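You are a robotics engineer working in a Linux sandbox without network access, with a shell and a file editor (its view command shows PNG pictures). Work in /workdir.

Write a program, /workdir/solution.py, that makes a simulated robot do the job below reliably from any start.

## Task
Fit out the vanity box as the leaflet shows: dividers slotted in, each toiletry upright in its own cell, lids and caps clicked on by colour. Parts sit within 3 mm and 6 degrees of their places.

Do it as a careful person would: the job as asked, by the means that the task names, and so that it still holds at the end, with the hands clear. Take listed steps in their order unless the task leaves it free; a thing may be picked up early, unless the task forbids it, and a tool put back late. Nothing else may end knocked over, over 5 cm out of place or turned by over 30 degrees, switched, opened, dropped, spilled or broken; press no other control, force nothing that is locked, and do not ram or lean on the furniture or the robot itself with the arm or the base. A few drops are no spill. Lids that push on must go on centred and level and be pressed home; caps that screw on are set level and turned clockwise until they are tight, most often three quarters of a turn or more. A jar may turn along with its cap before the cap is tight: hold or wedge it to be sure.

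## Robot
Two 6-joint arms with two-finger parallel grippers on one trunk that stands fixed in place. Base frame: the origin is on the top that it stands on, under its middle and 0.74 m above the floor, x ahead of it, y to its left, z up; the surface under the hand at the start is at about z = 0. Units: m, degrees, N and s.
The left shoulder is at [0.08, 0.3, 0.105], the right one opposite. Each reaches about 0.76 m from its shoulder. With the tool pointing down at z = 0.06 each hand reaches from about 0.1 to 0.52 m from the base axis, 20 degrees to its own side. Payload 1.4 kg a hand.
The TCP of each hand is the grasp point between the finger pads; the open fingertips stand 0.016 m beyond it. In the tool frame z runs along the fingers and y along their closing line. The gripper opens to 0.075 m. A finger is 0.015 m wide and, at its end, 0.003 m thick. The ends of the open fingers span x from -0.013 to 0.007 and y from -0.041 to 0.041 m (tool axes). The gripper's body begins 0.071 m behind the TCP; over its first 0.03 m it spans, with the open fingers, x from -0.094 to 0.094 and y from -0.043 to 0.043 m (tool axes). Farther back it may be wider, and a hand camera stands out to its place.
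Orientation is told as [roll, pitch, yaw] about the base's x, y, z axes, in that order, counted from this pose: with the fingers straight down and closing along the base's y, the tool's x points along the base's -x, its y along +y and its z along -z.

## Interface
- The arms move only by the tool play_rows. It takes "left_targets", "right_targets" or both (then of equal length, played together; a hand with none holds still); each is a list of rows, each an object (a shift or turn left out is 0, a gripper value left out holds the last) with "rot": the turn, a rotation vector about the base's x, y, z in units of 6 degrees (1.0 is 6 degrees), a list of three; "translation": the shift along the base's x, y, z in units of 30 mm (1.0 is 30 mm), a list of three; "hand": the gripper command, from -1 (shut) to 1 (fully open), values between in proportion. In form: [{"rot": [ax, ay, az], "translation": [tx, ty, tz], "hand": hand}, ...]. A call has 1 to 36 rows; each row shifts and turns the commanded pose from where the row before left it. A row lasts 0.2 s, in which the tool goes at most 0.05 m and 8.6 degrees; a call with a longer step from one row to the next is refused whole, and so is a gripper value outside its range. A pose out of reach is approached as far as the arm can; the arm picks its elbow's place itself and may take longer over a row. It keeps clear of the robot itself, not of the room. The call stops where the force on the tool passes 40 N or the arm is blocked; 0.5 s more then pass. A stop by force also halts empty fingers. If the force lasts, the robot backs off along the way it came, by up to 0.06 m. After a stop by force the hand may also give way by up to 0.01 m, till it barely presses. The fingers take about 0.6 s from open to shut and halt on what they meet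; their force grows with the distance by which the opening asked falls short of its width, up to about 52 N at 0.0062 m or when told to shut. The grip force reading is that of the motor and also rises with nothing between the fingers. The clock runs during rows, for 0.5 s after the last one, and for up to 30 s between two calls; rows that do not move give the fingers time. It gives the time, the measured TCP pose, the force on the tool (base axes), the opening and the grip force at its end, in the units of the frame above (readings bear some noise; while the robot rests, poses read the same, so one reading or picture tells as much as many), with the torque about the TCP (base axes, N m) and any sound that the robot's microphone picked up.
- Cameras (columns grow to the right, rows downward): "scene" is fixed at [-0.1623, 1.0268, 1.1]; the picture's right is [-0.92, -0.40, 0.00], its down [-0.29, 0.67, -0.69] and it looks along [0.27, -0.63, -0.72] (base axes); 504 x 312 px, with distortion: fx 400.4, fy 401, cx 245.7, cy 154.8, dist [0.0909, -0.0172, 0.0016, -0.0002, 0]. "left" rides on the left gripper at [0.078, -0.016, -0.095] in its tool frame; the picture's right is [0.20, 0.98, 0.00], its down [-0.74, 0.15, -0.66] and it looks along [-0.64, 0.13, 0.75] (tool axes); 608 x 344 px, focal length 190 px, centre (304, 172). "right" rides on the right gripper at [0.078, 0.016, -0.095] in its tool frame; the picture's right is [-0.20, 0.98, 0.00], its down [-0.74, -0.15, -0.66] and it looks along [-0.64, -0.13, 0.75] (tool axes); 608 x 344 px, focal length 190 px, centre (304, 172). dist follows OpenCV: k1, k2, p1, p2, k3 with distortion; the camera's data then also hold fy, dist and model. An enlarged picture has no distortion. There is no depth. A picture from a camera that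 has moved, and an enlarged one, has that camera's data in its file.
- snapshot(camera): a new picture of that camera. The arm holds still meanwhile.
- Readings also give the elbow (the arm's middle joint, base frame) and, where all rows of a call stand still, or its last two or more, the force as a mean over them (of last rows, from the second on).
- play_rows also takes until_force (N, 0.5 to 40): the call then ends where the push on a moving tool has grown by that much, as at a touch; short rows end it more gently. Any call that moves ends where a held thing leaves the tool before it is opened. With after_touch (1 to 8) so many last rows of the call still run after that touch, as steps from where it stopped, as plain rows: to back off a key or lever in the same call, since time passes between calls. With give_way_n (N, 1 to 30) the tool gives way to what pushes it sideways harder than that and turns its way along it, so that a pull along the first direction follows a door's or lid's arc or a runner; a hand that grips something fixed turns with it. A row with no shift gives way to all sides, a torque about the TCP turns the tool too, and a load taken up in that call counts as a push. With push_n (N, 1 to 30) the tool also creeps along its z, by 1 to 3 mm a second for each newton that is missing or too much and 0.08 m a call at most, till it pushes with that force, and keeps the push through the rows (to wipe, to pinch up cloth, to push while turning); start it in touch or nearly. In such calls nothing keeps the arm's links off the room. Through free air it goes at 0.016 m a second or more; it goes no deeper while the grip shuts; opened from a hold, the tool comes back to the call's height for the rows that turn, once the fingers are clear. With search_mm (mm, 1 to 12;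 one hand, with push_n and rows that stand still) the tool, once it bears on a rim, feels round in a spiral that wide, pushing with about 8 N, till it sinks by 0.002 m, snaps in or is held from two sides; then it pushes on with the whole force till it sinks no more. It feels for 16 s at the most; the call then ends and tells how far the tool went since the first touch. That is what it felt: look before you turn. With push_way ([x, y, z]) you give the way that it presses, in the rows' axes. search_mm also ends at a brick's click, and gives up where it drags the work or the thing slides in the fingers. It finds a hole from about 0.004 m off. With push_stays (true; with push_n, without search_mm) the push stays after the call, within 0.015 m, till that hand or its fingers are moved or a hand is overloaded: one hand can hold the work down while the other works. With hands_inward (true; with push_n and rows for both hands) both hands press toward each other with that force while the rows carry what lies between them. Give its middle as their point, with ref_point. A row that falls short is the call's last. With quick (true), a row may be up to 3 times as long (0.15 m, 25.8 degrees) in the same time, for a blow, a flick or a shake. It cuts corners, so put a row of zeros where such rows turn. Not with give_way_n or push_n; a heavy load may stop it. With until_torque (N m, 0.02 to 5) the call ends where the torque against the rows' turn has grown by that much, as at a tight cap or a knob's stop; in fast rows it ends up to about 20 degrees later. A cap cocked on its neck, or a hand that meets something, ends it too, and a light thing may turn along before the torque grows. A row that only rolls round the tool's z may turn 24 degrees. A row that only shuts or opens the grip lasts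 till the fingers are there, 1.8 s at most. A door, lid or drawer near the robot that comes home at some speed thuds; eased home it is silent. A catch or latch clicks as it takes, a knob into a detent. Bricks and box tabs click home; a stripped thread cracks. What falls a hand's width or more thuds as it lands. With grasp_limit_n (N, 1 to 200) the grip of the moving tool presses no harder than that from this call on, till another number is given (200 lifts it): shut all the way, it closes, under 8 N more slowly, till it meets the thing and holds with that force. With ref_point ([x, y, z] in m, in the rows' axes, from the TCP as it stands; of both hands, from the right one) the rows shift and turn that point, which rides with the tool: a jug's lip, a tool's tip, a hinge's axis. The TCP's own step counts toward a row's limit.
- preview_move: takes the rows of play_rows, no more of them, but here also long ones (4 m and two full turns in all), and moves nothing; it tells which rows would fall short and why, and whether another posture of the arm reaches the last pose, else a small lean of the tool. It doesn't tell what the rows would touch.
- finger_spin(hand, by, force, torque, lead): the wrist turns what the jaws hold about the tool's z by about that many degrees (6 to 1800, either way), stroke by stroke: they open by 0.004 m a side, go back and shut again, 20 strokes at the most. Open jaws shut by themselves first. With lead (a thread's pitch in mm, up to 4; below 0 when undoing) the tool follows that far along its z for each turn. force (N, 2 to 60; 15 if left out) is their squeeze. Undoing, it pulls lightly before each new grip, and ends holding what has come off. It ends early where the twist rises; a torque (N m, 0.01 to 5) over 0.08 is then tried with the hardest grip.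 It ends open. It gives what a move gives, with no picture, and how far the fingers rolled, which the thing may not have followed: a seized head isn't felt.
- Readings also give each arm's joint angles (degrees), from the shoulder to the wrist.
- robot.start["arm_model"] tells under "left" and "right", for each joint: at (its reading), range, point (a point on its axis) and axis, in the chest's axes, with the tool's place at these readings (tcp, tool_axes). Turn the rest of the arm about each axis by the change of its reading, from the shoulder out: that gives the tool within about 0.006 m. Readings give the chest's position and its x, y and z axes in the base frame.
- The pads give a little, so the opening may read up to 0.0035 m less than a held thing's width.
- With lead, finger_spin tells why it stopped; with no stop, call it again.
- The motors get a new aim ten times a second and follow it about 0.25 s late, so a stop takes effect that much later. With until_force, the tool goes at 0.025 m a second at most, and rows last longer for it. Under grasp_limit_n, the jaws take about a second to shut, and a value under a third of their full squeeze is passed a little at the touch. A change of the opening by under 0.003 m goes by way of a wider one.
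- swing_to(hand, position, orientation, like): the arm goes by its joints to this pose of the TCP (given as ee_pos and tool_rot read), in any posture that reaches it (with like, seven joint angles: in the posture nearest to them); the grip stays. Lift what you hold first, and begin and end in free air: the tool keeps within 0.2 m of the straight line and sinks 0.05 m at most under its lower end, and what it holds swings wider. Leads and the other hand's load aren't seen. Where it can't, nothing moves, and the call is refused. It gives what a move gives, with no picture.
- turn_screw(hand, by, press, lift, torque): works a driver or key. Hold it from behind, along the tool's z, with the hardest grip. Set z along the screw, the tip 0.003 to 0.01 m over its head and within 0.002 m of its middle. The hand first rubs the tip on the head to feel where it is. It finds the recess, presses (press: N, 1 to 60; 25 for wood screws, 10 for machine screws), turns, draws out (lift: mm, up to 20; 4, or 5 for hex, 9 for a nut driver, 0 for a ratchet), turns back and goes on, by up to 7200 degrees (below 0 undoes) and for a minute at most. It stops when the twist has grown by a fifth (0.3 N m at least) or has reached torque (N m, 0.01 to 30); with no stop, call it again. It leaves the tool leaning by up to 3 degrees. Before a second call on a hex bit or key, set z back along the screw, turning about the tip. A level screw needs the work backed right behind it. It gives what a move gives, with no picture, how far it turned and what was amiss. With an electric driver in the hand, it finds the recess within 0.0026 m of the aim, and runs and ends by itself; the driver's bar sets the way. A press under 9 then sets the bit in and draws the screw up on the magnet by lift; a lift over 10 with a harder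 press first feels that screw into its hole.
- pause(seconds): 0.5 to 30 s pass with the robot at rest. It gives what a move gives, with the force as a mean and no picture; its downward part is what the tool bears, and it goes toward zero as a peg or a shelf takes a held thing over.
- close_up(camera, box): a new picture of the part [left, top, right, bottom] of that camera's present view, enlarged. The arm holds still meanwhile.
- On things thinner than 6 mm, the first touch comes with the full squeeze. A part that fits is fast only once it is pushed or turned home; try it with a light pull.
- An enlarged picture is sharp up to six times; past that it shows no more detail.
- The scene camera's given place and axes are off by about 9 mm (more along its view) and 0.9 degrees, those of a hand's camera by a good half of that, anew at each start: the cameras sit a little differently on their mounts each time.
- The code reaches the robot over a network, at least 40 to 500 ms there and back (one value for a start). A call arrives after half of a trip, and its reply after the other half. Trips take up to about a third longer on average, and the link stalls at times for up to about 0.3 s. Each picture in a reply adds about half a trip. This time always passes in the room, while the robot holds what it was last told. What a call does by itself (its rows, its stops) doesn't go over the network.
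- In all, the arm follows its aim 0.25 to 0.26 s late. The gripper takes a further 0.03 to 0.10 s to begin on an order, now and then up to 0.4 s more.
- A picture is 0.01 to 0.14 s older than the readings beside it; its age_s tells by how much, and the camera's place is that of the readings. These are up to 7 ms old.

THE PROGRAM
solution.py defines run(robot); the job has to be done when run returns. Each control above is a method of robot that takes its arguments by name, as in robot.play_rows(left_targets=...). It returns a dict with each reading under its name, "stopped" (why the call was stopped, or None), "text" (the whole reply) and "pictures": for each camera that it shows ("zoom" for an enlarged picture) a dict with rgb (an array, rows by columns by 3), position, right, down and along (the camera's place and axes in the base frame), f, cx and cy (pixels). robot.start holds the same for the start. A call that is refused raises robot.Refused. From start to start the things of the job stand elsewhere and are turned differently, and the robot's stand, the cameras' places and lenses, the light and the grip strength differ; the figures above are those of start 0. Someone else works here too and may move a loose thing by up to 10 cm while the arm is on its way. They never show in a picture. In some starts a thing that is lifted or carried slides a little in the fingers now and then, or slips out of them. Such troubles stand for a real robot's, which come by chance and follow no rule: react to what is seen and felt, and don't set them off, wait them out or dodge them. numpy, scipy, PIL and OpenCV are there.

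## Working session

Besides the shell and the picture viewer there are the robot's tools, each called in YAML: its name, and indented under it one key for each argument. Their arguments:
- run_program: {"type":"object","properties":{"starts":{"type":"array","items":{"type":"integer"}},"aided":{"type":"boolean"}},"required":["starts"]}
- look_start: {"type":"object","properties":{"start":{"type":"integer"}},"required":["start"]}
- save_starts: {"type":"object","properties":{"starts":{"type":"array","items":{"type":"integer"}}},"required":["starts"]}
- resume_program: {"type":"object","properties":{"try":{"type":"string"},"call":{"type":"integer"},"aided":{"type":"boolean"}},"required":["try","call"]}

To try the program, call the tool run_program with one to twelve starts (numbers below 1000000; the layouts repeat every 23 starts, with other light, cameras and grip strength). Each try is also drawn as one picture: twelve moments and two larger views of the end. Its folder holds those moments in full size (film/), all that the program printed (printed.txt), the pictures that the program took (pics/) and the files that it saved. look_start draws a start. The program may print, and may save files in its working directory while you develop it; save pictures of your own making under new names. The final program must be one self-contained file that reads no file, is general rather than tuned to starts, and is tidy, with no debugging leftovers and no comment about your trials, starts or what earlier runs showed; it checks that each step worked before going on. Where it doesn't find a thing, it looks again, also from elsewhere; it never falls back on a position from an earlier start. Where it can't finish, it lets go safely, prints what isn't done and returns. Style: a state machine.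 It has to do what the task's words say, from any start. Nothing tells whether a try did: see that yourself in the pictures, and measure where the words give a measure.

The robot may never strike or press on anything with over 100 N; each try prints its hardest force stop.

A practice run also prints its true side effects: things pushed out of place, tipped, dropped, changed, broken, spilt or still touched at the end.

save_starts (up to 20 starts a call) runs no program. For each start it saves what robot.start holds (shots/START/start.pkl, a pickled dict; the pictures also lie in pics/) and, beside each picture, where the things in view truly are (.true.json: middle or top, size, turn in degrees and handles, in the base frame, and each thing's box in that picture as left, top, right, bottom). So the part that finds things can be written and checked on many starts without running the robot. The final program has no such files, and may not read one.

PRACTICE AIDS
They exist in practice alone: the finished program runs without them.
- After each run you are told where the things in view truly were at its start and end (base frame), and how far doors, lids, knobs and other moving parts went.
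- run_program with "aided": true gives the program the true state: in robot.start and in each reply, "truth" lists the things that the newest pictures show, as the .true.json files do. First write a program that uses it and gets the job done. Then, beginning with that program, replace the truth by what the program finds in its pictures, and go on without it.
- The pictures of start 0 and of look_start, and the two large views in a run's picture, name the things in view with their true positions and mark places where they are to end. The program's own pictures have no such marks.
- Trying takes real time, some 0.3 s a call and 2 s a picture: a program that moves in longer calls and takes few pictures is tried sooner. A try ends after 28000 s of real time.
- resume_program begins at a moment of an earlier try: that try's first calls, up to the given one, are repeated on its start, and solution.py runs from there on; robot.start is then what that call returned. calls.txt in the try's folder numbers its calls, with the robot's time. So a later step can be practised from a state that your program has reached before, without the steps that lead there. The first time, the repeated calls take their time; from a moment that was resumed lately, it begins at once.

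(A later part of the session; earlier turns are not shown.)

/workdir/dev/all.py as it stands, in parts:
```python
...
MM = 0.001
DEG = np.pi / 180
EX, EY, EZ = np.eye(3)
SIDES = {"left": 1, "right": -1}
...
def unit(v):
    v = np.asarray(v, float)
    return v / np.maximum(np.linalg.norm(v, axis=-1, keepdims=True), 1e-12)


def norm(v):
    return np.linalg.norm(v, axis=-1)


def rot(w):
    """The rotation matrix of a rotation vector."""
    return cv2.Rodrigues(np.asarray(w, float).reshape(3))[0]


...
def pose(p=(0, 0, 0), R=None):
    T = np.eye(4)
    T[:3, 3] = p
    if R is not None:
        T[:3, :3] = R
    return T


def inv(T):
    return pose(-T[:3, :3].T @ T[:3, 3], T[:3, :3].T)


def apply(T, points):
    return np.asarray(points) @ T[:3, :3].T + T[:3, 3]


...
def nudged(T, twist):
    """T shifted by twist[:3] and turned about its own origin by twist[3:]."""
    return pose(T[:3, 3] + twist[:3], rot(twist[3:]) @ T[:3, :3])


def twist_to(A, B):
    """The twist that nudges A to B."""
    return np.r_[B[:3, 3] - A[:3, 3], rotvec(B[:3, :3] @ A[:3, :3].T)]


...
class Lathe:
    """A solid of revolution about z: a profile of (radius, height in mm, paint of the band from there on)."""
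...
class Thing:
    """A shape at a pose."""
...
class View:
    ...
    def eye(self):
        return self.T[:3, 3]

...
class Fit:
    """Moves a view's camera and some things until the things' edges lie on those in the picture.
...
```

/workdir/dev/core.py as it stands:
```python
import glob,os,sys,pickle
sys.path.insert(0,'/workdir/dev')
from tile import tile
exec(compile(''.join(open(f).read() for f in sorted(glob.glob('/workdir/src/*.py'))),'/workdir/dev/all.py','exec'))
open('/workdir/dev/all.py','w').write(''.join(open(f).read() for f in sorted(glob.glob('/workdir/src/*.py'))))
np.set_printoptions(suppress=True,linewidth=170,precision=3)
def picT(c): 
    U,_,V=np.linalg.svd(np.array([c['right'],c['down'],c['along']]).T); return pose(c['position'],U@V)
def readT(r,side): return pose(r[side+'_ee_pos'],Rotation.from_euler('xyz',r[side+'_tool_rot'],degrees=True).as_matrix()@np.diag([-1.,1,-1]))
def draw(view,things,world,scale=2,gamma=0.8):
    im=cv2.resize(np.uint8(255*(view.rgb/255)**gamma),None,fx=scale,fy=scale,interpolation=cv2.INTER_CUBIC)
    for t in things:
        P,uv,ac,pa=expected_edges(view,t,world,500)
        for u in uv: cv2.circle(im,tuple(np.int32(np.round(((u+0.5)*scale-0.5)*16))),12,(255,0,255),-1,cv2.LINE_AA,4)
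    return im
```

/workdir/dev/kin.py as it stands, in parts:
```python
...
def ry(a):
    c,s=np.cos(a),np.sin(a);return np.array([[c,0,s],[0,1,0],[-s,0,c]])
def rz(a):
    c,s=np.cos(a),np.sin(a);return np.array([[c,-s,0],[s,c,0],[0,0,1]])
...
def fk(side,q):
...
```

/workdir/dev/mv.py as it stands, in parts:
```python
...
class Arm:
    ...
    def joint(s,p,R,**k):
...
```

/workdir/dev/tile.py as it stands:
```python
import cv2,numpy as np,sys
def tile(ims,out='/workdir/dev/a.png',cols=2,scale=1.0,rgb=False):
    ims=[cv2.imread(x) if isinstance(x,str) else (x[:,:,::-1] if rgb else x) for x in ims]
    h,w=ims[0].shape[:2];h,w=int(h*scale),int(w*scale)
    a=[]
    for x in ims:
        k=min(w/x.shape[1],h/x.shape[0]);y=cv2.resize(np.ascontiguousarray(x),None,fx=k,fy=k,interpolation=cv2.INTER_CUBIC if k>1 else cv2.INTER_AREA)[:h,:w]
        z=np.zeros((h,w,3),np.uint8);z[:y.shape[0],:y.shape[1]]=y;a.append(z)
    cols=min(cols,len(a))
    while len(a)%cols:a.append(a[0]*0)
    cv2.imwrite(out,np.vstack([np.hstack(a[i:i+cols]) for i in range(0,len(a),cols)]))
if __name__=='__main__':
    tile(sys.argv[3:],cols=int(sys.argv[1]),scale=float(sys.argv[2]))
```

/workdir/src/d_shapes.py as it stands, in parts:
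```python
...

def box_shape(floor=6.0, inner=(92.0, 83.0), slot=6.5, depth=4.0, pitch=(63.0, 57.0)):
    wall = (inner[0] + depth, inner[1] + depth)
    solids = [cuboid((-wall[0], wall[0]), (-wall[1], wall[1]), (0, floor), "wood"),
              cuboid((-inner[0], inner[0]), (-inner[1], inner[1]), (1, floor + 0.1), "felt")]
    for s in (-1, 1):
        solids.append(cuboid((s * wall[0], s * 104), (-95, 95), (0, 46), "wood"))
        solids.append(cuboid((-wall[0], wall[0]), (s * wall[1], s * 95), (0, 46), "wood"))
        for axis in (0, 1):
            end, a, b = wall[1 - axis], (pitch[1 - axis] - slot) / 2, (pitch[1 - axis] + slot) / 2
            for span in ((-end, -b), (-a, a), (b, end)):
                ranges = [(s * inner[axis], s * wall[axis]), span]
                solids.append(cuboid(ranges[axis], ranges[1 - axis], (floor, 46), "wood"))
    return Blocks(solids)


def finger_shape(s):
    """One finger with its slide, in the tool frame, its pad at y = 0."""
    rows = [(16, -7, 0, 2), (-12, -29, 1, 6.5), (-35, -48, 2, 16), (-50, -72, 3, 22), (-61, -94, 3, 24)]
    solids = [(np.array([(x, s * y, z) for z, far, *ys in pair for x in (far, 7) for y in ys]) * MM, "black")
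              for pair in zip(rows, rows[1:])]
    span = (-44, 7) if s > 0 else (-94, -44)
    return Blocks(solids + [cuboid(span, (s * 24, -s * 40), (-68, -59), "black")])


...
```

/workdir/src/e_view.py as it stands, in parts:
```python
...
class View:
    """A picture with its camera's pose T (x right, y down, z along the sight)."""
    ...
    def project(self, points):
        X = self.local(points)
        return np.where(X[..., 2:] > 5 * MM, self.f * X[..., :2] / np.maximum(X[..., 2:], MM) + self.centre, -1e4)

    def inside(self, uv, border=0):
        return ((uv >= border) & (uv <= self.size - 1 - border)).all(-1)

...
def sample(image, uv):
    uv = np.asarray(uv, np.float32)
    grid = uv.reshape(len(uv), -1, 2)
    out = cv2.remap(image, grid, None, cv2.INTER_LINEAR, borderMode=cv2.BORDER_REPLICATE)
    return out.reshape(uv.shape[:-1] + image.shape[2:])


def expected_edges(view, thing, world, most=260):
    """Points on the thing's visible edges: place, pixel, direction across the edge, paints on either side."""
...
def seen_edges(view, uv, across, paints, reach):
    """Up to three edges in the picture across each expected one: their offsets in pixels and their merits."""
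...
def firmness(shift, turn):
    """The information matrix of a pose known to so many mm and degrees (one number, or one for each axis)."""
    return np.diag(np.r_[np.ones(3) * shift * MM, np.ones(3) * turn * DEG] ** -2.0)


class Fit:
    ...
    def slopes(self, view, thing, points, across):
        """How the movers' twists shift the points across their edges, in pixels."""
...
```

View /workdir/dev/a.png

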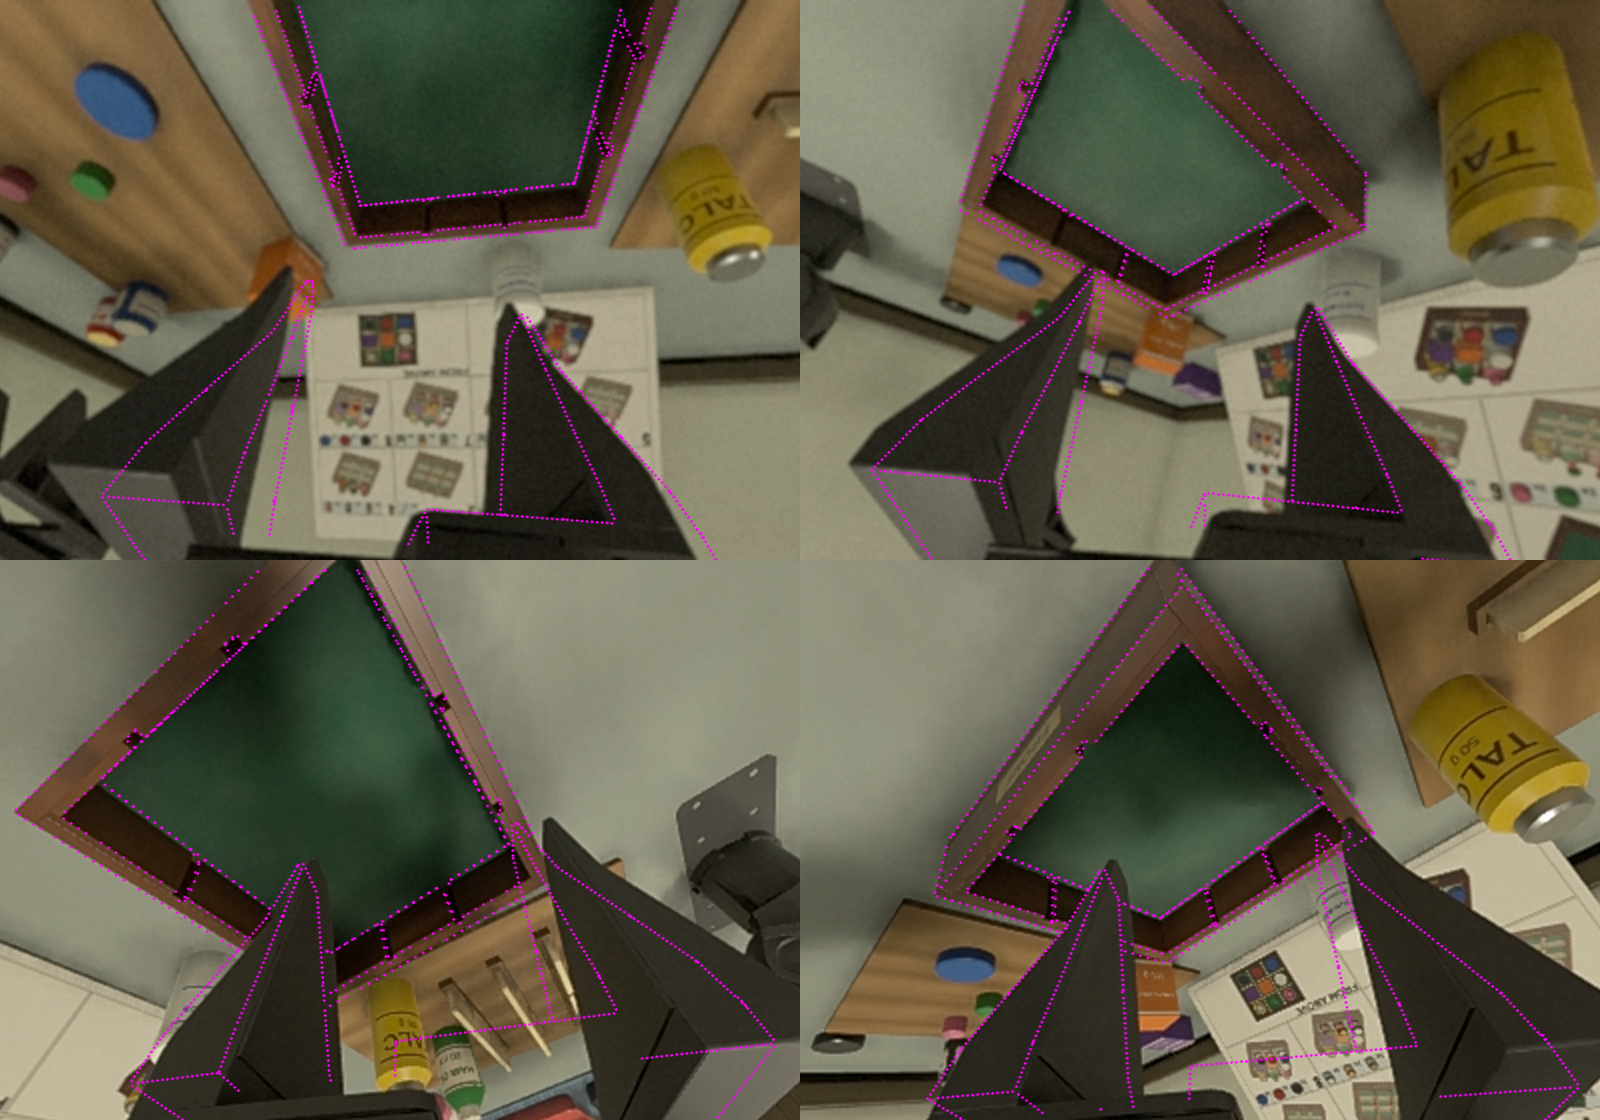

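```bash
cd /workdir/dev; cat > c5.py <<'E'
from core import *
O=pickle.load(open('boxfits.pkl','rb'))
BOX=box_shape()
def avg(P,nrm,minc=0.5):
    acc=np.zeros(P.shape);w=np.zeros(P.shape[:2])
    for s in O:
        for e in O[s]:
            if e['share']<0.6: continue
            c=e['pic'];v=View(c['rgb'],c['f'],(c['cx']-.5,c['cy']-.5),inv(e['box'])@e['T'],e['white'])
            d=v.eye-P;r=norm(d);cs=(d@nrm)/r
            uv=v.project(P);ok=v.inside(uv,2)&(cs>minc)&((uv[...,1]<140)|(np.abs(uv[...,0]-304)>215))
            ww=ok*(cs/r)**4
            acc+=sample(v.rgb/v.white,uv)*ww[...,None];w+=ww
    return acc/np.maximum(w,1e-9)[...,None]
a=np.arange(-110,110,0.25);b=np.arange(-100,100,0.25);A,B=np.meshgrid(a,b)
top=avg(np.stack([A,B,A*0+46],-1)*MM,EZ)
def peaks(x,prof,th=0.012):
    g=norm(np.gradient(prof,axis=0));return [(round(x[i]+0.25*0.5*(g[i-1]-g[i+1])/(g[i-1]-2*g[i]+g[i+1]),2),round(g[i],3)) for i in range(1,len(g)-1) if g[i]>g[i-1] and g[i]>=g[i+1] and g[i]>th]
pr=lambda n,l:print(n,[(float(a),float(b)) for a,b in l])
pr('x',peaks(a,top[np.abs(b)<15].mean(0)));pr('y',peaks(b,top[:,np.abs(a)<15].mean(1)))
for s in (-1,1):
    pr('slots x',peaks(a,top[np.abs(b-s*85)<1].mean(0)));pr('slots y',peaks(b,top[:,np.abs(a-s*94)<1].mean(1)))
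    pr('depth x',peaks(a,top[np.abs(b-s*28.5)<1.5].mean(0)));pr('depth y',peaks(b,top[:,np.abs(a-s*31.5)<1.5].mean(1)))
z=np.arange(52,-6,-0.25);A,Z=np.meshgrid(a,z)
back=avg(np.stack([A,A*0+83,Z],-1)*MM,-EY,0.4);front=avg(np.stack([A,A*0-95,Z],-1)*MM,-EY,0.4)
pr('back z',peaks(z,back[:,np.abs(a)<20].mean(1),0.006));pr('front z',peaks(z,front[:,np.abs(a)<10].mean(1),0.008));pr('front x',peaks(a,front[np.abs(z-25)<5].mean(0),0.01))
cv2.imwrite('a.png',np.uint8(np.clip(np.vstack([top[::-1][:420],back,front]),0,1.2)**0.7*210)[:,:,::-1])
E
python3 c5.py
```

```text
x [(-104.54, 0.012), (-96.48, 0.028), (-91.86, 0.046), (91.92, 0.047), (95.86, 0.016), (96.72, 0.016), (103.94, 0.035)]
y [(-98.89, 0.031), (-95.7, 0.016), (-86.85, 0.023), (-82.79, 0.08), (82.75, 0.03), (93.84, 0.013)]
slots x [(-103.77, 0.013), (-96.6, 0.018), (-34.64, 0.052), (-26.93, 0.054), (27.74, 0.062), (35.63, 0.052), (96.7, 0.019), (103.73, 0.03)]
slots y [(-98.35, 0.014), (-95.43, 0.02), (-87.42, 0.032), (-86.44, 0.014), (-82.87, 0.013), (-31.67, 0.062), (-24.02, 0.044), (24.29, 0.032), (25.88, 0.018), (32.28, 0.037), (86.64, 0.015), (95.04, 0.047)]
depth x [(-96.16, 0.074), (94.22, 0.012), (96.15, 0.089), (103.91, 0.035)]
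depth y [(-99.1, 0.024), (-95.51, 0.017), (-87.04, 0.085), (-84.53, 0.012), (86.96, 0.057), (93.94, 0.019)]
slots x [(-103.78, 0.037), (-96.71, 0.022), (-95.67, 0.012), (-35.41, 0.043), (-27.67, 0.038), (27.64, 0.035), (35.4, 0.043), (96.64, 0.023), (104.01, 0.029)]
slots y [(-95.47, 0.031), (-93.26, 0.014), (-87.61, 0.025), (-31.92, 0.058), (-23.92, 0.057), (24.65, 0.039), (32.99, 0.049), (83.27, 0.015), (87.42, 0.017), (95.19, 0.031)]
depth x [(-103.77, 0.024), (-96.16, 0.079), (96.16, 0.082), (103.96, 0.038)]
depth y [(-95.76, 0.015), (-87.11, 0.088), (83.44, 0.014), (87.1, 0.068), (93.86, 0.018), (95.19, 0.013)]
back z [(45.05, 0.034), (8.72, 0.034)]
front z [(47.8, 0.013), (45.9, 0.03), (33.58, 0.048), (29.24, 0.025), (20.77, 0.019), (16.13, 0.037), (8.84, 0.01), (-0.32, 0.045)]
front x [(-109.5, 0.033), (-108.63, 0.032), (-107.74, 0.032), (-107.01, 0.032), (-106.25, 0.033), (-105.54, 0.023), (-104.25, 0.033), (-103.77, 0.03), (-102.72, 0.01), (-102.02, 0.011), (-101.24, 0.011), (-99.98, 0.013), (-98.74, 0.011), (-96.18, 0.016), (-95.59, 0.016), (-95.08, 0.017), (-30.26, 0.044), (-20.63, 0.02), (-19.73, 0.018), (-17.51, 0.019), (-13.97, 0.016), (-12.96, 0.017), (-10.5, 0.021), (-8.59, 0.018), (-6.49, 0.01), (-4.08, 0.011), (-1.47, 0.012), (0.49, 0.012), (7.37, 0.011), (8.99, 0.011), (12.5, 0.014), (13.11, 0.014), (15.2, 0.021), (18.4, 0.018), (29.16, 0.04), (30.84, 0.029), (104.59, 0.018), (105.16, 0.014), (106.53, 0.012), (109.25, 0.01)]
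```

View /workdir/dev/a.png

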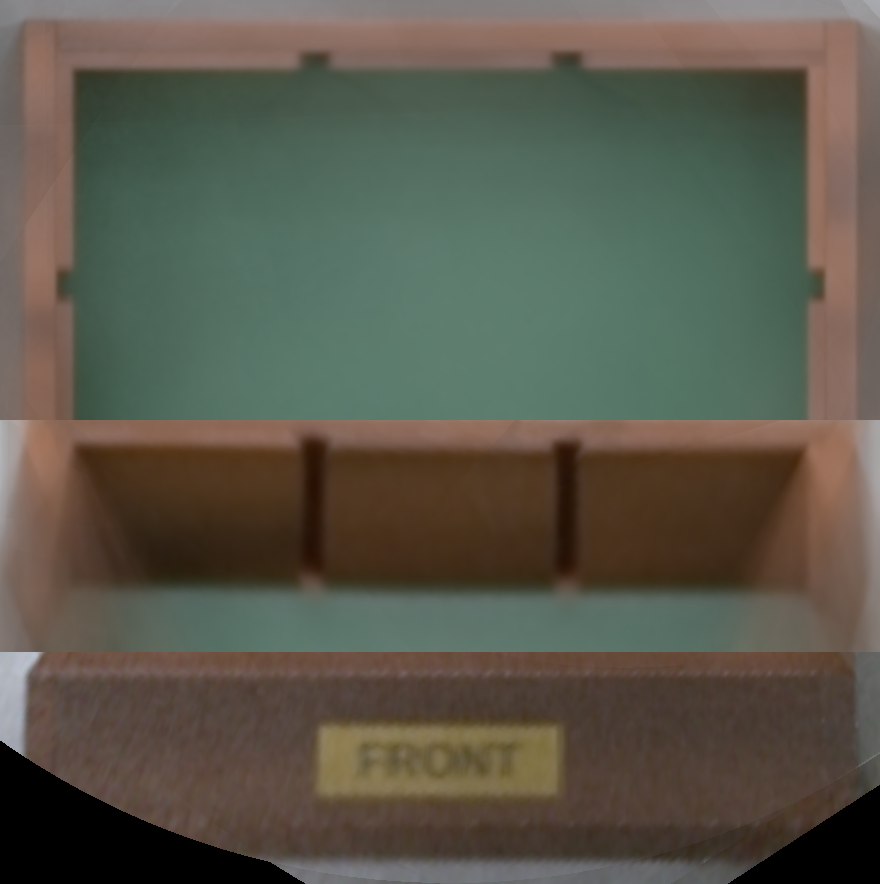

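```bash
cd /workdir; cat > src/f_kinematics.py <<'E'
# ---------------------------------------------------------------- the arms' kinematics (radians)

UPPER_ARM, FOREARM, ELBOW_KINK, WRIST_LINK = 0.264, 0.2522, 13.76 * DEG, 0.074
TCP_FROM_WRIST = np.array([0.044, 0.0, 0.1653])
JOINT_LOW = np.array([-148, -88, 2, -88, 2, -118]) * DEG
JOINT_HIGH = np.array([173, 118, 175, 88, 178, 118]) * DEG
DOWN = np.diag([-1.0, 1.0, -1.0])


def shoulder_axis(side):
    return np.array([0.06, 0.3 * SIDES[side], 0.105])


def spin(axis, angles):
    """Rotation matrices about the x, y or z axis (0, 1, 2)."""
    i, j = (axis + 1) % 3, (axis + 2) % 3
    R = np.zeros(np.shape(angles) + (3, 3))
    R[..., axis, axis] = 1
    R[..., i, i] = R[..., j, j] = np.cos(angles)
    R[..., j, i] = np.sin(angles)
    R[..., i, j] = -R[..., j, i]
    return R


def chain(side, q):
    """For joint angles (..., 6): a point on each joint's axis, the axes, and the tool's pose."""
    s, q = SIDES[side], np.asarray(q, float)
    base = spin(2, -s * q[..., 0])
    upper, fore = base @ spin(1, q[..., 1]), base @ spin(1, q[..., 1] + q[..., 2] - ELBOW_KINK)
    link = base @ spin(1, q[..., 1:4].sum(-1))
    R = link @ spin(0, -s * (q[..., 4] - np.pi / 2)) @ spin(2, -s * q[..., 5])
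    root = shoulder_axis(side) + 0 * base[..., 0]
    shoulder = root + 0.02 * base[..., 0]
    elbow = shoulder + UPPER_ARM * upper[..., 2]
    knuckle = elbow + FOREARM * fore[..., 2]
    wrist = knuckle + WRIST_LINK * link[..., 2]
    T = np.zeros(q.shape[:-1] + (4, 4))
    T[..., :3, :3], T[..., :3, 3], T[..., 3, 3] = R, wrist + R @ TCP_FROM_WRIST, 1
    axes = [-s * base[..., 2], base[..., 1], base[..., 1], base[..., 1], -s * link[..., 0], -s * R[..., 2]]
    return np.stack([root, shoulder, elbow, knuckle, wrist, wrist], -2), np.stack(axes, -2), T


def forward(side, q):
    return chain(side, q)[2]


def inverse(side, T):
    """Joint angles for tool poses (..., 4, 4); NaN where the arm is too short."""
    s, R = SIDES[side], T[..., :3, :3]
    wrist = T[..., :3, 3] - R @ TCP_FROM_WRIST - shoulder_axis(side)
    bearing = np.arctan2(wrist[..., 1], wrist[..., 0])
    local = spin(2, -bearing) @ R
    pitch = np.arctan2(local[..., 0, 2], local[..., 2, 2]) % (2 * np.pi)
    roll = -np.arcsin(np.clip(local[..., 1, 2], -1, 1))
    rest = spin(0, -roll) @ spin(1, -pitch) @ local
    u = np.hypot(wrist[..., 0], wrist[..., 1]) - 0.02 - WRIST_LINK * np.sin(pitch)
    v = wrist[..., 2] - WRIST_LINK * np.cos(pitch)
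    cos = (u * u + v * v - UPPER_ARM ** 2 - FOREARM ** 2) / (2 * UPPER_ARM * FOREARM)
    bend = np.arccos(np.where(np.abs(cos) <= 1, cos, np.nan))
    lift = np.arctan2(u, v) - np.arctan2(FOREARM * np.sin(bend), UPPER_ARM + FOREARM * np.cos(bend))
    return np.stack([-s * bearing, lift, bend + ELBOW_KINK, pitch - lift - bend - ELBOW_KINK,
                     np.pi / 2 - s * roll, -s * np.arctan2(rest[..., 1, 0], rest[..., 0, 0])], -1)


def joint_room(q):
    """How far the joints are from their ends; below zero where there is no such posture."""
    return np.nan_to_num(np.minimum(q - JOINT_LOW, JOINT_HIGH - q).min(-1), nan=-1.0)


def jacobian(side, q):
    """The tool's twist for a turn of each joint."""
    points, axes, T = chain(side, q)
    return np.c_[np.cross(axes, T[:3, 3] - points), axes].T


def weight_torques(side, q):
    """Roughly what the arm's own weight asks of each joint, in N m."""
    points, axes, T = chain(side, q)
    masses = [(1, 1.5, (points[..., 1, :] + points[..., 2, :]) / 2), (2, 1.0, (points[..., 2, :] + points[..., 3, :]) / 2),
              (3, 0.8, points[..., 4, :]), (5, 0.75, T[..., :3, 3] + T[..., :3, :3] @ [-0.04, 0, -0.09])]
    torque = np.zeros(np.shape(q))
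    for last, mass, at in masses:
        lever = np.cross(at[..., None, :] - points, -9.81 * mass * EZ)
        torque[..., :last + 1] += np.sum(lever * axes, -1)[..., :last + 1]
    return torque


def tool_pose(p, yaw, tilt=0.0, roll=0.0):
    """The tool pointing down, leant by tilt toward the heading yaw; its camera is on the side it leans away from."""
    return pose(p, rot(yaw * EZ) @ rot(-tilt * EY) @ rot(roll * EX) @ DOWN)


E
cd dev; sed -i 's/def box_shape(floor=6.0, inner=(92.0, 83.0), slot=6.5/def box_shape(floor=8.3, inner=(92.0, 83.0), slot=7.6/' ../src/d_shapes.py; python3 c4.py >/dev/null; python3 c5.py | grep -E "^(back z|slots)" | cut -c1-250
cat > c6.py <<'E'
from core import *
O=pickle.load(open('boxfits.pkl','rb'))
for s in O:
  for side in SIDES:
    E=[e for e in O[s] if e['side']==side]
    Q=np.array([inverse(side,readT(e['r'],side)) for e in E]); Qr=np.array([np.delete(e['r'][side+'_joint angles'],2) for e in E])*DEG
    QC=np.array([e['qc'] for e in E])*DEG
    dirn=np.sign(np.diff(np.vstack([QC[:1]*0,QC]),axis=0))
    G=weight_torques(side,Q)
    good=np.array([e['share']>0.55 for e in E]);good[0]=False
    M0=inv(readT(E[0]['r'],side))@E[0]['T0']
    W=[np.linalg.cholesky(np.linalg.inv(e['cov'])).T for e in E]
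    def res(x,mode,raw=False):
        dq=x[:6]*DEG+(x[15:21]*DEG*G if 'g' in mode else 0)+(x[21:27]*DEG*dirn if 'b' in mode else 0)+(x[27:33]*(Q-Q.mean(0))*DEG if 's' in mode else 0)
        Ts=forward(side,Q+dq);M=nudged(M0,np.r_[x[6:9]*MM,x[9:12]*DEG])
        B=nudged(E[0]['box'],np.r_[x[12:14]*MM,0,0,0,x[14]*DEG])@inv(E[0]['box'])
        base=nudged(pose(shoulder_axis(side)),np.r_[x[33:36]*MM,x[36:38]*DEG,0])@inv(pose(shoulder_axis(side))) if 'B' in mode else np.eye(4)
        d=[twist_to(inv(B)@base@T@M,e['T']) for T,e in zip(Ts,E)]
        if raw: return np.array(d)[good]
        return np.r_[np.concatenate([w@a for w,a,g in zip(W,d,good) if g]),x[:6]/3,x[6:9]/5,x[9:12]/0.6,x[12:14]/0.3,x[14]/0.3,x[15:21]/2,x[21:27]/1,x[27:33]/3,x[33:36]/5,x[36:38]/1]
    print(s,side,good.sum())
    for mode in ('','g','gb','gbs','gbB'):
        f=least_squares(res,np.zeros(38),args=(mode,),loss='soft_l1');d=res(f.x,mode,True)
        print('  ',mode.ljust(4),round(f.cost),'mm',(d[:,:3].std(0)/MM).round(1),'deg',(d[:,3:].std(0)/DEG).round(2),*(['off',f.x[:6].round(1),'g',f.x[15:21].round(2),'b',f.x[21:27].round(2)] if mode=='gb' else ['mount',f.x[6:12].round(1)] if mode=='g' else [f.x[33:].round(1)] if 'B' in mode else [f.x[27:33].round(1)] if 's' in mode else []))
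E
python3 c6.py
```

```text
slots x [(-96.61, 0.018), (-35.14, 0.066), (-27.43, 0.068), (27.56, 0.088), (35.29, 0.083), (96.71, 0.024), (103.93, 0.039)]
slots y [(-98.22, 0.012), (-95.6, 0.019), (-87.61, 0.035), (-86.69, 0.013), (-82.97, 0.013), (-31.79, 0.057), (-24.28, 0.054), (24.83, 0.045), (32.63, 0.055), (86.68, 0.016), (95.04, 0.046)]
slots x [(-103.83, 0.035), (-96.56, 0.022), (-35.2, 0.054), (-27.52, 0.051), (27.85, 0.051), (35.49, 0.056), (96.59, 0.022), (104.06, 0.026)]
slots y [(-95.3, 0.042), (-87.68, 0.03), (-32.3, 0.069), (-24.35, 0.07), (24.6, 0.054), (32.58, 0.064), (83.21, 0.014), (87.34, 0.014), (95.12, 0.028)]
back z [(45.57, 0.035), (9.43, 0.035)]
9 left 23
        219 mm [1.  1.4 1.7] deg [0.36 0.2  0.19]
   g    205 mm [0.9 1.4 1.7] deg [0.33 0.18 0.19] mount [-2.3  0.8 -4.  -0.5  0.  -0.1]
   gb   176 mm [0.9 1.5 1.6] deg [0.33 0.19 0.17] off [-0.6  0.1 -0.5  0.6 -0.3  1.7] g [0.   0.04 0.12 0.27 0.49 0.31] b [-0.12 -0.05 -0.01  0.   -0.08  0.03]
   gbs  160 mm [0.9 1.6 1.6] deg [0.34 0.2  0.18] [ 0.2 -1.8  0.5 -0.3  1.2  0. ]
   gbB  104 mm [0.8 1.2 1. ] deg [0.28 0.15 0.13] [-0.6  0.6  4.3  0.8 -0.3]
9 right 23
        316 mm [1.8 1.1 1.6] deg [0.3  0.4  0.21]
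   g    298 mm [1.6 1.1 1.5] deg [0.26 0.37 0.21] mount [-8.7 -6.   4.1  0.1  0.   0.1]
   gb   249 mm [1.5 1.  1.6] deg [0.25 0.3  0.18] off [-2.2  1.3 -3.   2.9 -2.1  0.1] g [ 0.   -0.02  0.4   0.04  0.69  0.01] b [-0.14  0.02  0.04 -0.04 -0.04 -0.05]
   gbs  241 mm [1.4 1.  1.6] deg [0.26 0.28 0.2 ] [-0.2 -1.6  0.1 -0.1 -1.1  0.1]
   gbB  132 mm [1.2 0.9 0.6] deg [0.19 0.22 0.15] [11.8 -5.8  0.2  0.  -1.3]
1 left 23
        246 mm [1.4 0.9 1.8] deg [0.26 0.31 0.21]
   g    201 mm [1.2 1.  1.7] deg [0.24 0.3  0.22] mount [-7.5  5.9  4.6  0.2  0.2 -0.1]
   gb   164 mm [1.1 1.  1.6] deg [0.23 0.27 0.17] off [ 0.1  0.3 -0.8  0.6  1.   0.4] g [0.   0.02 0.08 0.45 0.71 4.44] b [-0.09 -0.06 -0.04 -0.05 -0.04  0.04]
   gbs  153 mm [1.1 1.1 1.5] deg [0.24 0.27 0.16] [-0.1 -3.9  0.3 -0.2  0.7  0.1]
   gbB  97 mm [1.1 1.  1. ] deg [0.21 0.21 0.13] [ 3.2  1.1  0.6  0.7 -0.4]
1 right 23
        319 mm [1.3 1.1 1.9] deg [0.3  0.37 0.23]
   g    296 mm [1.3 0.9 1.6] deg [0.21 0.37 0.23] mount [1.  1.  4.3 0.3 0.6 0. ]
   gb   224 mm [1.3 1.1 1.9] deg [0.27 0.35 0.13] off [-1.3 -0.6 -0.9  0.8 -1.9  1.6] g [ 0.    0.11  0.24  0.15  1.25 -0.03] b [-0.15 -0.05  0.02 -0.03 -0.06 -0.06]
   gbs  207 mm [1.3 1.1 1.8] deg [0.26 0.35 0.15] [ 0.2  1.2  0.2 -1.  -1.6  0.1]
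   gbB  66 mm [0.9 0.8 0.7] deg [0.2  0.19 0.09] [ 0.8 -3.7  2.2 -0.3 -1.3]
3 left 23
        254 mm [1.2 1.5 2. ] deg [0.42 0.31 0.24]
   g    224 mm [1.2 1.4 1.9] deg [0.38 0.29 0.24] mount [-0.  -4.1 -0.  -0.6 -0.   0.1]
   gb   164 mm [1.2 1.5 1.6] deg [0.34 0.29 0.21] off [-0.4  0.3 -1.4  0.2 -1.4  0.4] g [-0.    0.04  0.16  0.3   1.1   1.81] b [-0.14 -0.08 -0.02 -0.04 -0.01  0.06]
   gbs  151 mm [1.2 1.7 1.6] deg [0.38 0.31 0.2 ] [ 0.4 -3.2  0.3 -0.5  0.6  0.2]
   gbB  64 mm [0.8 1.2 0.8] deg [0.26 0.14 0.14] [ 0.4  5.3  5.   0.9 -0.3]
3 right 23
        388 mm [3.1 1.9 2.6] deg [0.55 0.6  0.23]
   g    349 mm [3.  2.1 2.8] deg [0.51 0.56 0.24] mount [-0.7 -5.2  5.4  0.2  0.9  0.2]
   gb   267 mm [3.  2.1 2.7] deg [0.54 0.56 0.16] off [-1.9  1.1 -3.2  3.5 -1.5  1.3] g [-0.   -0.01  0.35  0.43  2.09  0.18] b [-0.14 -0.07 -0.03 -0.1  -0.01 -0.05]
   gbs  246 mm [3.1 2.2 2.7] deg [0.56 0.57 0.19] [-0.7 -3.7  0.4  0.  -0.5 -0. ]
   gbB  185 mm [2.9 1.9 2.6] deg [0.56 0.49 0.15] [10.  -0.3 -0.3 -0.5 -0.6]
32 left 23
        230 mm [1.1 1.2 1.2] deg [0.28 0.25 0.17]
   g    205 mm [1.  1.1 1.2] deg [0.22 0.23 0.17] mount [-8.9 -7.   2.6 -0.1  0.2  0.1]
   gb   167 mm [1.1 1.1 1.2] deg [0.26 0.25 0.14] off [-0.6 -0.1 -0.9  0.8 -0.2  2.1] g [-0.    0.07  0.13  0.38  0.7  -0.18] b [-0.15 -0.04 -0.02 -0.01 -0.11  0.02]
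   gbs  160 mm [1.1 1.1 1.3] deg [0.26 0.25 0.13] [ 0.2 -2.3  0.  -0.5  1.  -0.1]
   gbB  88 mm [0.9 1.  0.8] deg [0.22 0.18 0.1 ] [ 0.3  1.3  1.2  0.5 -0.5]
32 right 23
        266 mm [1.4 1.  1.7] deg [0.27 0.34 0.15]
   g    245 mm [1.1 1.  1.5] deg [0.22 0.28 0.14] mount [ -0.6   7.9 -12.3   0.8   0.4  -0.1]
   gb   214 mm [1.  1.1 1.5] deg [0.25 0.24 0.09] off [-2.3  1.1 -3.   3.2 -2.1  0.6] g [-0.   -0.    0.37  0.24  1.05 -0.22] b [-0.11  0.02  0.03 -0.03 -0.04 -0.04]
   gbs  193 mm [1.  1.3 1.6] deg [0.29 0.26 0.13] [-0.5 -2.7  0.6  0.4 -1.   0.1]
   gbB  84 mm [0.6 0.8 0.4] deg [0.16 0.12 0.07] [12.4 -4.2 -2.5 -0.4 -0.9]
```

```bash
cd /workdir
python3 - <<'E'
import re
s=open('src/d_shapes.py').read()
i=s.index('def finger_shape')
s=s[:i].replace('floor=8.3','floor=9.0').replace('slot=7.6','slot=7.7')+'''def bottle_shape(paint, radius, height, shoulder, neck_foot, collar, neck, edge=1.2, foot=1.5):
    return Lathe([(0, 0, paint), (radius - foot, 0, paint), (radius, foot, paint), (radius, 0.38 * shoulder, "label"),
                  (radius, 0.94 * shoulder, paint), (radius, shoulder, paint), (collar, neck_foot, paint),
                  (neck, neck_foot, "white"), (neck, height - edge, "white"), (neck - edge, height, "white"),
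                  (0, height, None)])


def tin_shape(radius, height, shoulder, neck_foot, collar, neck, edge=1.5, foot=1.5):
    return Lathe([(0, 0, "yellow"), (radius - foot, 0, "yellow"), (radius, foot, "yellow"), (radius, shoulder, "yellow"),
                  (collar, neck_foot, "yellow"), (neck, neck_foot, "steel"), (neck, height - edge, "steel"),
                  (neck - edge, height, "steel"), (0, height, None)])


def tub_shape(radius, height, body, shoulder, edge=2.0, foot=1.5):
    return Lathe([(0, 0, "white"), (body - foot, 0, "white"), (body, foot, "white"), (body, shoulder, "white"),
                  (radius, shoulder, "white"), (radius, height - edge, "white"), (radius - edge, height, "white"),
                  (0, height, None)])


def pot_shape(paint, filling, radius, height, shoulder, neck, mouth, edge=1.5, foot=1.5):
    return Lathe([(0, 0, paint), (radius - foot, 0, paint), (radius, foot, paint), (radius, 12, "label"),
                  (radius, shoulder - 3, paint), (radius, shoulder, paint), (neck, shoulder, paint),
                  (neck, height - edge, paint), (neck - edge, height, paint), (mouth, height, filling),
                  (0, height, None)])


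def cover_shape(paint, radius, height, bore, depth, edge=1.2):
    return Lathe([(0, depth, paint), (bore, depth, paint), (bore, 0, paint), (radius, 0, paint),
                  (radius, height - edge, paint), (radius - edge, height, paint), (0, height, None)])


'''+s[i:]
open('src/d_shapes.py','w').write(s)
E
cat > dev/c7.py <<'E'
from core import *
def white_of(rgb):
    x=rgb[::4,::4].reshape(-1,3).astype(float);s=x.mean(1);x=x[(s>70)&(s<200)]
    ch=x/x.mean(1,keepdims=True);m=np.array([1.07,1.08,0.86])
    for r in (0.15,0.08,0.05,0.03,0.03):
        k=norm(ch-m)<r;m=np.median(ch[k],0)
    return np.median(x[k],0)
SP={'rose water bottle':(lambda *a:bottle_shape('pink',*a),[21.4,84,60,73,10.5,8,1.2,1.5]),
'hair oil bottle':(lambda *a:bottle_shape('green',*a),[21.4,94,68,83,11.5,9.5,1.2,1.5]),
'talc tin':(tin_shape,[22.4,102,86,94,17,15,1.5,1.5]),
'cotton bud tub':(tub_shape,[23,79,22,69,2,1.5]),
'cold cream pot':(lambda *a:pot_shape('blue','white',*a),[23.4,55,46,20,17.5,1.5,1.5]),
'balm pot':(lambda *a:pot_shape('red','balm',*a),[21.4,55,46,18,15.5,1.5,1.5]),
'face clay pot':(lambda *a:pot_shape('black','clay',*a),[22.4,55,46,19,16.5,1.5,1.5]),
'rose water cap':(lambda *a:cover_shape('pink',*a),[11.8,19,8.5,15,1.2]),
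'hair oil cap':(lambda *a:cover_shape('green',*a),[13.3,19,10,15,1.2]),
'cold cream lid':(lambda *a:cover_shape('blue',*a),[23.4,13,20.5,10,1.2])}
L=[]
for s in (9,12):
    D=pickle.load(open(f'../runs/009_start{s}/log.pkl','rb'))
    W={sd:np.median([white_of(e['pic']['rgb']) for e in D if e['side']==sd],0) for sd in SIDES}
    for e in D: e['white']=W[e['side']];L.append(e)
ims=[];KEEP=[]
for name,(fn,th) in SP.items():
    th=np.array(th,float);th0=th.copy();V=[]
    for e in L:
        t=e['t']
        if t['name']!=name: continue
        c=e['z'];v=View(c['rgb'],c['f'],(c['cx']-.5,c['cy']-.5),picT(c),e['white']);sh=fn(*th);best=None
        Rs=[np.eye(3)] if t['tilt']<5 else [rot(np.pi*EX)] if t['tilt']>170 else [rot(a*DEG*EZ)@rot(t['tilt']*DEG*EY) for a in range(0,360,15)]
        for R in Rs:
          for du in ((-70,-35,0,35,70) if len(Rs)==1 else (-40,0,40)):
           for dv in ((-70,-35,0,35,70) if len(Rs)==1 else (-40,0,40)):
            cen=np.array(t['centre']);cen=cen+v.T[:3,:3]@[du,dv,0]*v.local(cen)[2]/v.f
            o=Thing(name,sh,pose(cen-R[:,2]*th[1]*MM/2,R))
            F=Fit(v,[o],{o:firmness(10,4)},stages=((3,5),(2,6),(2,4),(1,4)))
            if best is None or F.share[o]>best[0]: best=(F.share[o],o.T)
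        V.append([v,best[1]])
    for it in range(6):
        sh=fn(*th);dN=np.array([(fn(*(th+0.01*d)).nodes-sh.nodes)/0.01 for d in np.eye(len(th))])
        sg=np.full(len(th),3.0);sg[0]=0.02;sg[1]=0.15
        H=np.diag(sg**-2);g=H@(th0-th);shs=[]
        for x in V:
            v=x[0];o=Thing(name,sh,x[1]);F=Fit(v,[o],{o:firmness(10,4)},stages=((1,4),(0,4),(0,2.5)));x[1]=o.T;shs.append(round(F.share[o],2))
            P,uv,ac,pa=expected_edges(v,o,[o],500);off,mer=seen_edges(v,uv,ac,pa,8 if it<3 else 4)
            wd=[5,3,2,1.5,1,1][it];w=mer*np.exp(-.5*(off/wd)**2);w/=w.sum(1,keepdims=True)+0.1
            J=F.slopes(v,o,P,ac);l=apply(inv(o.T),P);rz=np.c_[np.hypot(l[:,0],l[:,1]),l[:,2]]
            a,b=sh.nodes[:-1],np.diff(sh.nodes,axis=0);u=np.clip(((rz[:,None]-a)*b).sum(2)/(b*b).sum(1),0,1)
            k=norm(rz[:,None]-a-u[...,None]*b).argmin(1);u=u[np.arange(len(k)),k]
            d=dN[:,k]*(1-u)[:,None]+dN[:,k+1]*u[:,None]
            rad=unit(l*[1,1,0])@o.T[:3,:3].T
            Js=(d[...,0]*(J[:,:3]*rad).sum(1)+d[...,1]*(J[:,:3]@o.T[:3,2])).T
            ww=w.sum(1);r=(w*off).sum(1);A=J.T@(J*ww[:,None])+firmness(10,4);B=Js.T@(J*ww[:,None])
            H+=Js.T@(Js*ww[:,None])-B@np.linalg.solve(A,B.T);g+=Js.T@r-B@np.linalg.solve(A,J.T@r)
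        th+=np.linalg.solve(H,g)
    print(name,th.round(1),np.sqrt(np.diag(np.linalg.inv(H))).round(2),np.array(shs))
    for v,T in V: KEEP.append((name,v.rgb,v.f,v.centre,v.T,v.white,T))
    for v,T in V[:2]:
        o=Thing(name,fn(*th),T);im=draw(v,[o],[o],1);u=int(v.project(o.centre)[0]);ims.append(np.pad(im,((0,0),(200,200),(0,0)))[::-1,::-1][:,im.shape[1]-u+70:im.shape[1]-u+330])
tile(ims,cols=7,rgb=True)
pickle.dump(KEEP,open('itemfits.pkl','wb'))
E
cd dev; time python3 c7.py
```

```text
rose water bottle [21.4 83.7 60.  72.7 12.3  7.8  0.   2.1] [0.02 0.12 0.17 0.14 0.11 0.06 0.07 0.05] [0.76 0.75]
hair oil bottle [21.4 94.  69.1 83.  12.7  9.4  0.  -0.5] [0.02 0.14 0.25 0.15 0.07 0.04 0.05 0.15] [0.44 0.56 0.46]
talc tin [ 22.4 102.4  85.3  93.5  16.3  13.5   0.   -0.3] [0.02 0.13 0.23 0.15 0.08 0.06 0.06 0.11] [0.47 0.61 0.64]
cotton bud tub [23.  78.9 21.8 69.6  1.4  0.1] [0.02 0.14 0.06 0.39 0.04 0.15] [0.59 0.64]
cold cream pot [23.4 54.6 46.5 19.8 17.5  1.2  1.9] [0.02 0.13 0.13 0.02 0.03 0.02 0.19] [0.78 0.81 0.85]
balm pot [21.4 54.6 46.5 17.9 15.5  1.3  0.4] [0.02 0.12 0.13 0.03 0.05 0.03 0.15] [0.73 0.7 ]
face clay pot [22.4 54.7 46.6 18.8 16.5  1.3  0.1] [0.02 0.09 0.09 0.02 0.02 0.02 0.06] [0.85 0.82 0.72 0.67]
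rose water cap [11.8 19.1  9.  14.6  1.5] [0.02 0.09 0.02 0.11 0.02] [0.7  0.72 0.73]
hair oil cap [13.3 19.2 19.5 12.8 -0. ] [0.02 0.12 0.18 0.26 0.06] [0.42 0.41]
cold cream lid [23.4 12.9 19.9 10.   1.5] [0.02 0.12 2.56 3.   0.02] [0.62]
real	0m13.532s
user	0m13.504s
sys	0m0.208s
```

View /workdir/dev/a.png

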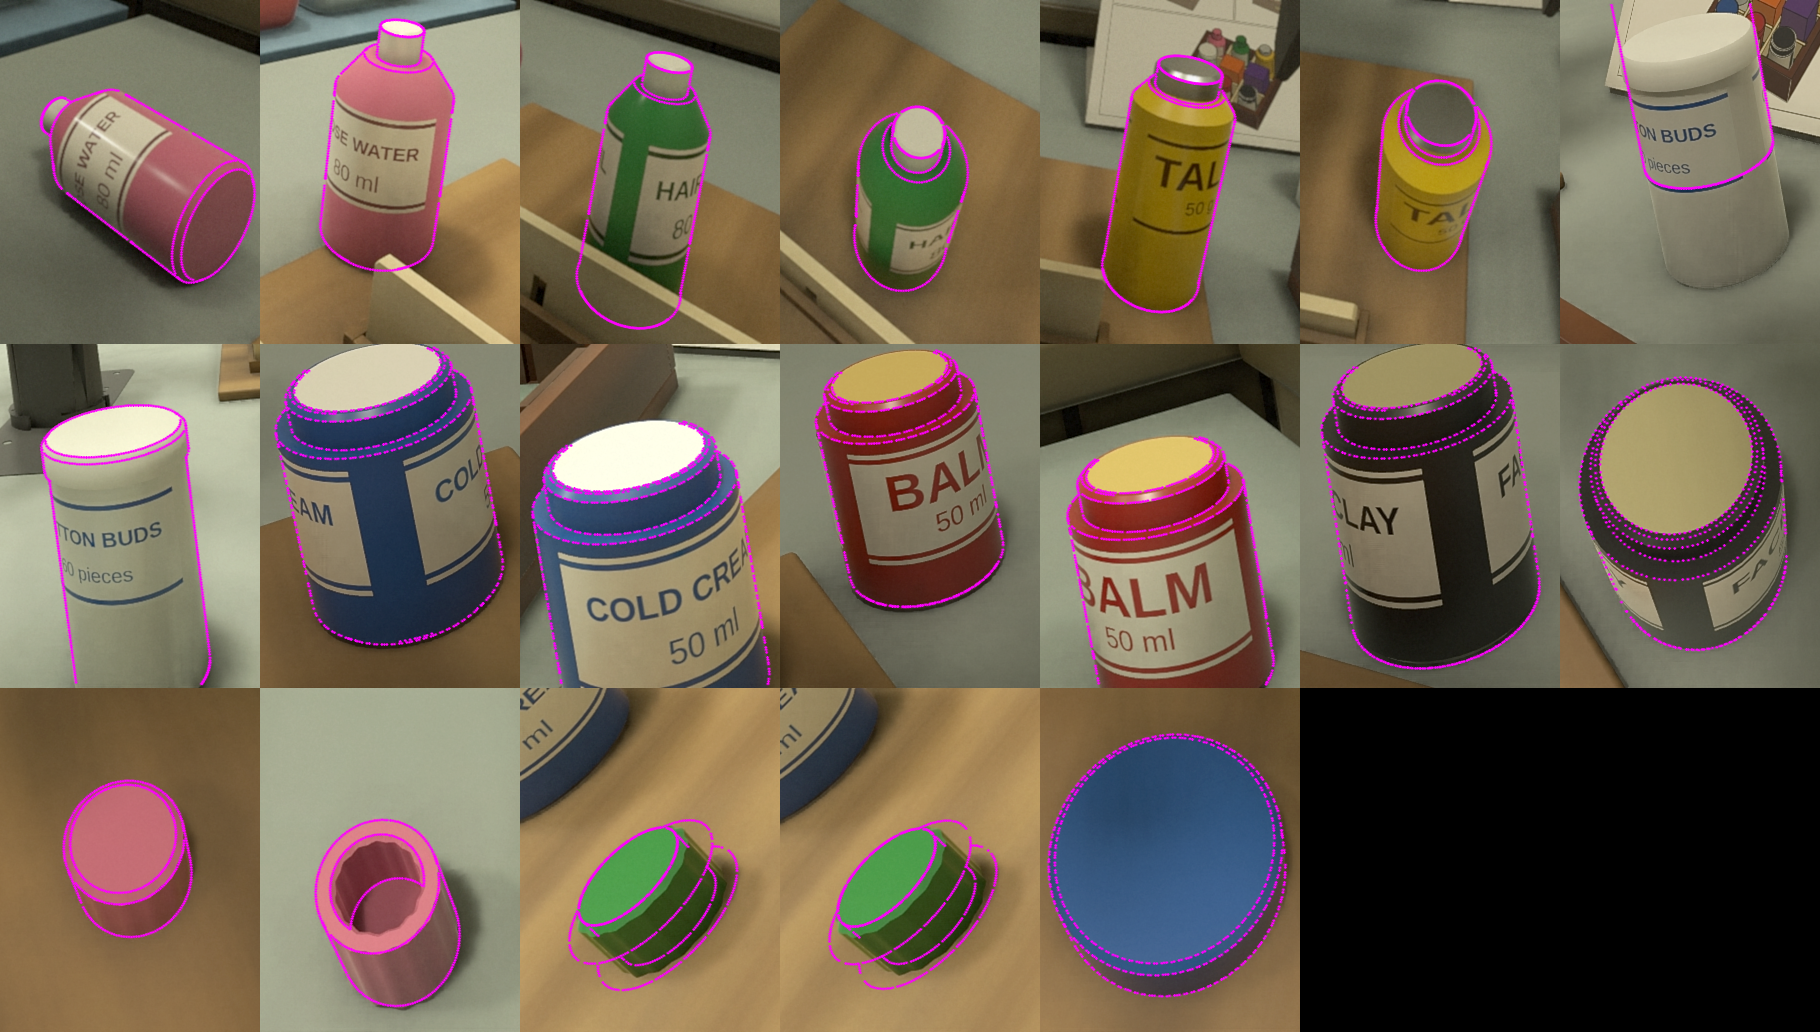

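```bash
cd /workdir
cat > dev/x5.py <<'E'
def run(robot):
    rng=np.random.default_rng(int(robot.start['pictures']['scene']['position'][0]*1e4)%1000)
    A={s:Arm(robot,s) for s in ['left','right']}
    log=[]
    def play(Q,tag):
        kw={}
        for side,a in A.items():
            rows=[]
            for q in Q[side]:
                p,R=fk(side,q);rows.append({'translation':((p-a.p)/0.03).tolist(),'rot':(Rot.from_matrix(R@a.R.T).as_rotvec(degrees=True)/6).tolist()});a.p,a.R,a.q=p,R,np.array(q)
            kw[side+'_targets']=rows
        r=robot.play_rows(**kw)
        if r['stopped']: print(r['stopped'])
        log.append((tag,{s:np.array(Q[s]) for s in Q},{k:v for k,v in r.items() if k not in('text','pictures','truth')}))
    for side,a in A.items():
        sg=1 if side=='left' else -1
        a.joint(a.p+[0,0,0.04],a.R@ry(-0.25))
    for P,yaw,tilt in [([0.28,0.3,0.17],0,20),([0.40,0.45,0.17],60,25),([0.35,0.72,0.17],40,38)]:
        for side,a in A.items():
            sg=1 if side=='left' else -1
            a.joint(np.array(P)*[1,sg,1],pose(yaw*sg,tilt))
        q0={s:a.q.copy() for s,a in A.items()}
        play({s:[q0[s]] for s in A},'init')
        for i in range(24):
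            play({s:[np.clip(a.q+rng.normal(size=6)*rng.choice([0.2,0.5,1.0]),q0[s]-2,q0[s]+2)] for s,a in A.items()},'step')
        for k in range(2):
          for name,amps,hold in [('d1',np.linspace(1.6,0.2,8),1),('d2',np.linspace(1.2,0.2,6),2),('d3',np.linspace(2.5,0.3,12),1)]:
            t={s:q0[s]+rng.normal(size=6)*0.6 for s in A}
            sg=np.array([1,1,-1,1,1,1])
            play({s:[t[s]+sg*am*(-1)**j for j,am in enumerate(amps) for _ in range(hold)]+[t[s]] for s in A},name)
    pickle.dump(log,open('log.pkl','wb'))
E
cat dev/kin.py dev/mv.py dev/x5.py > solution.py
```

```text
(no output)
```

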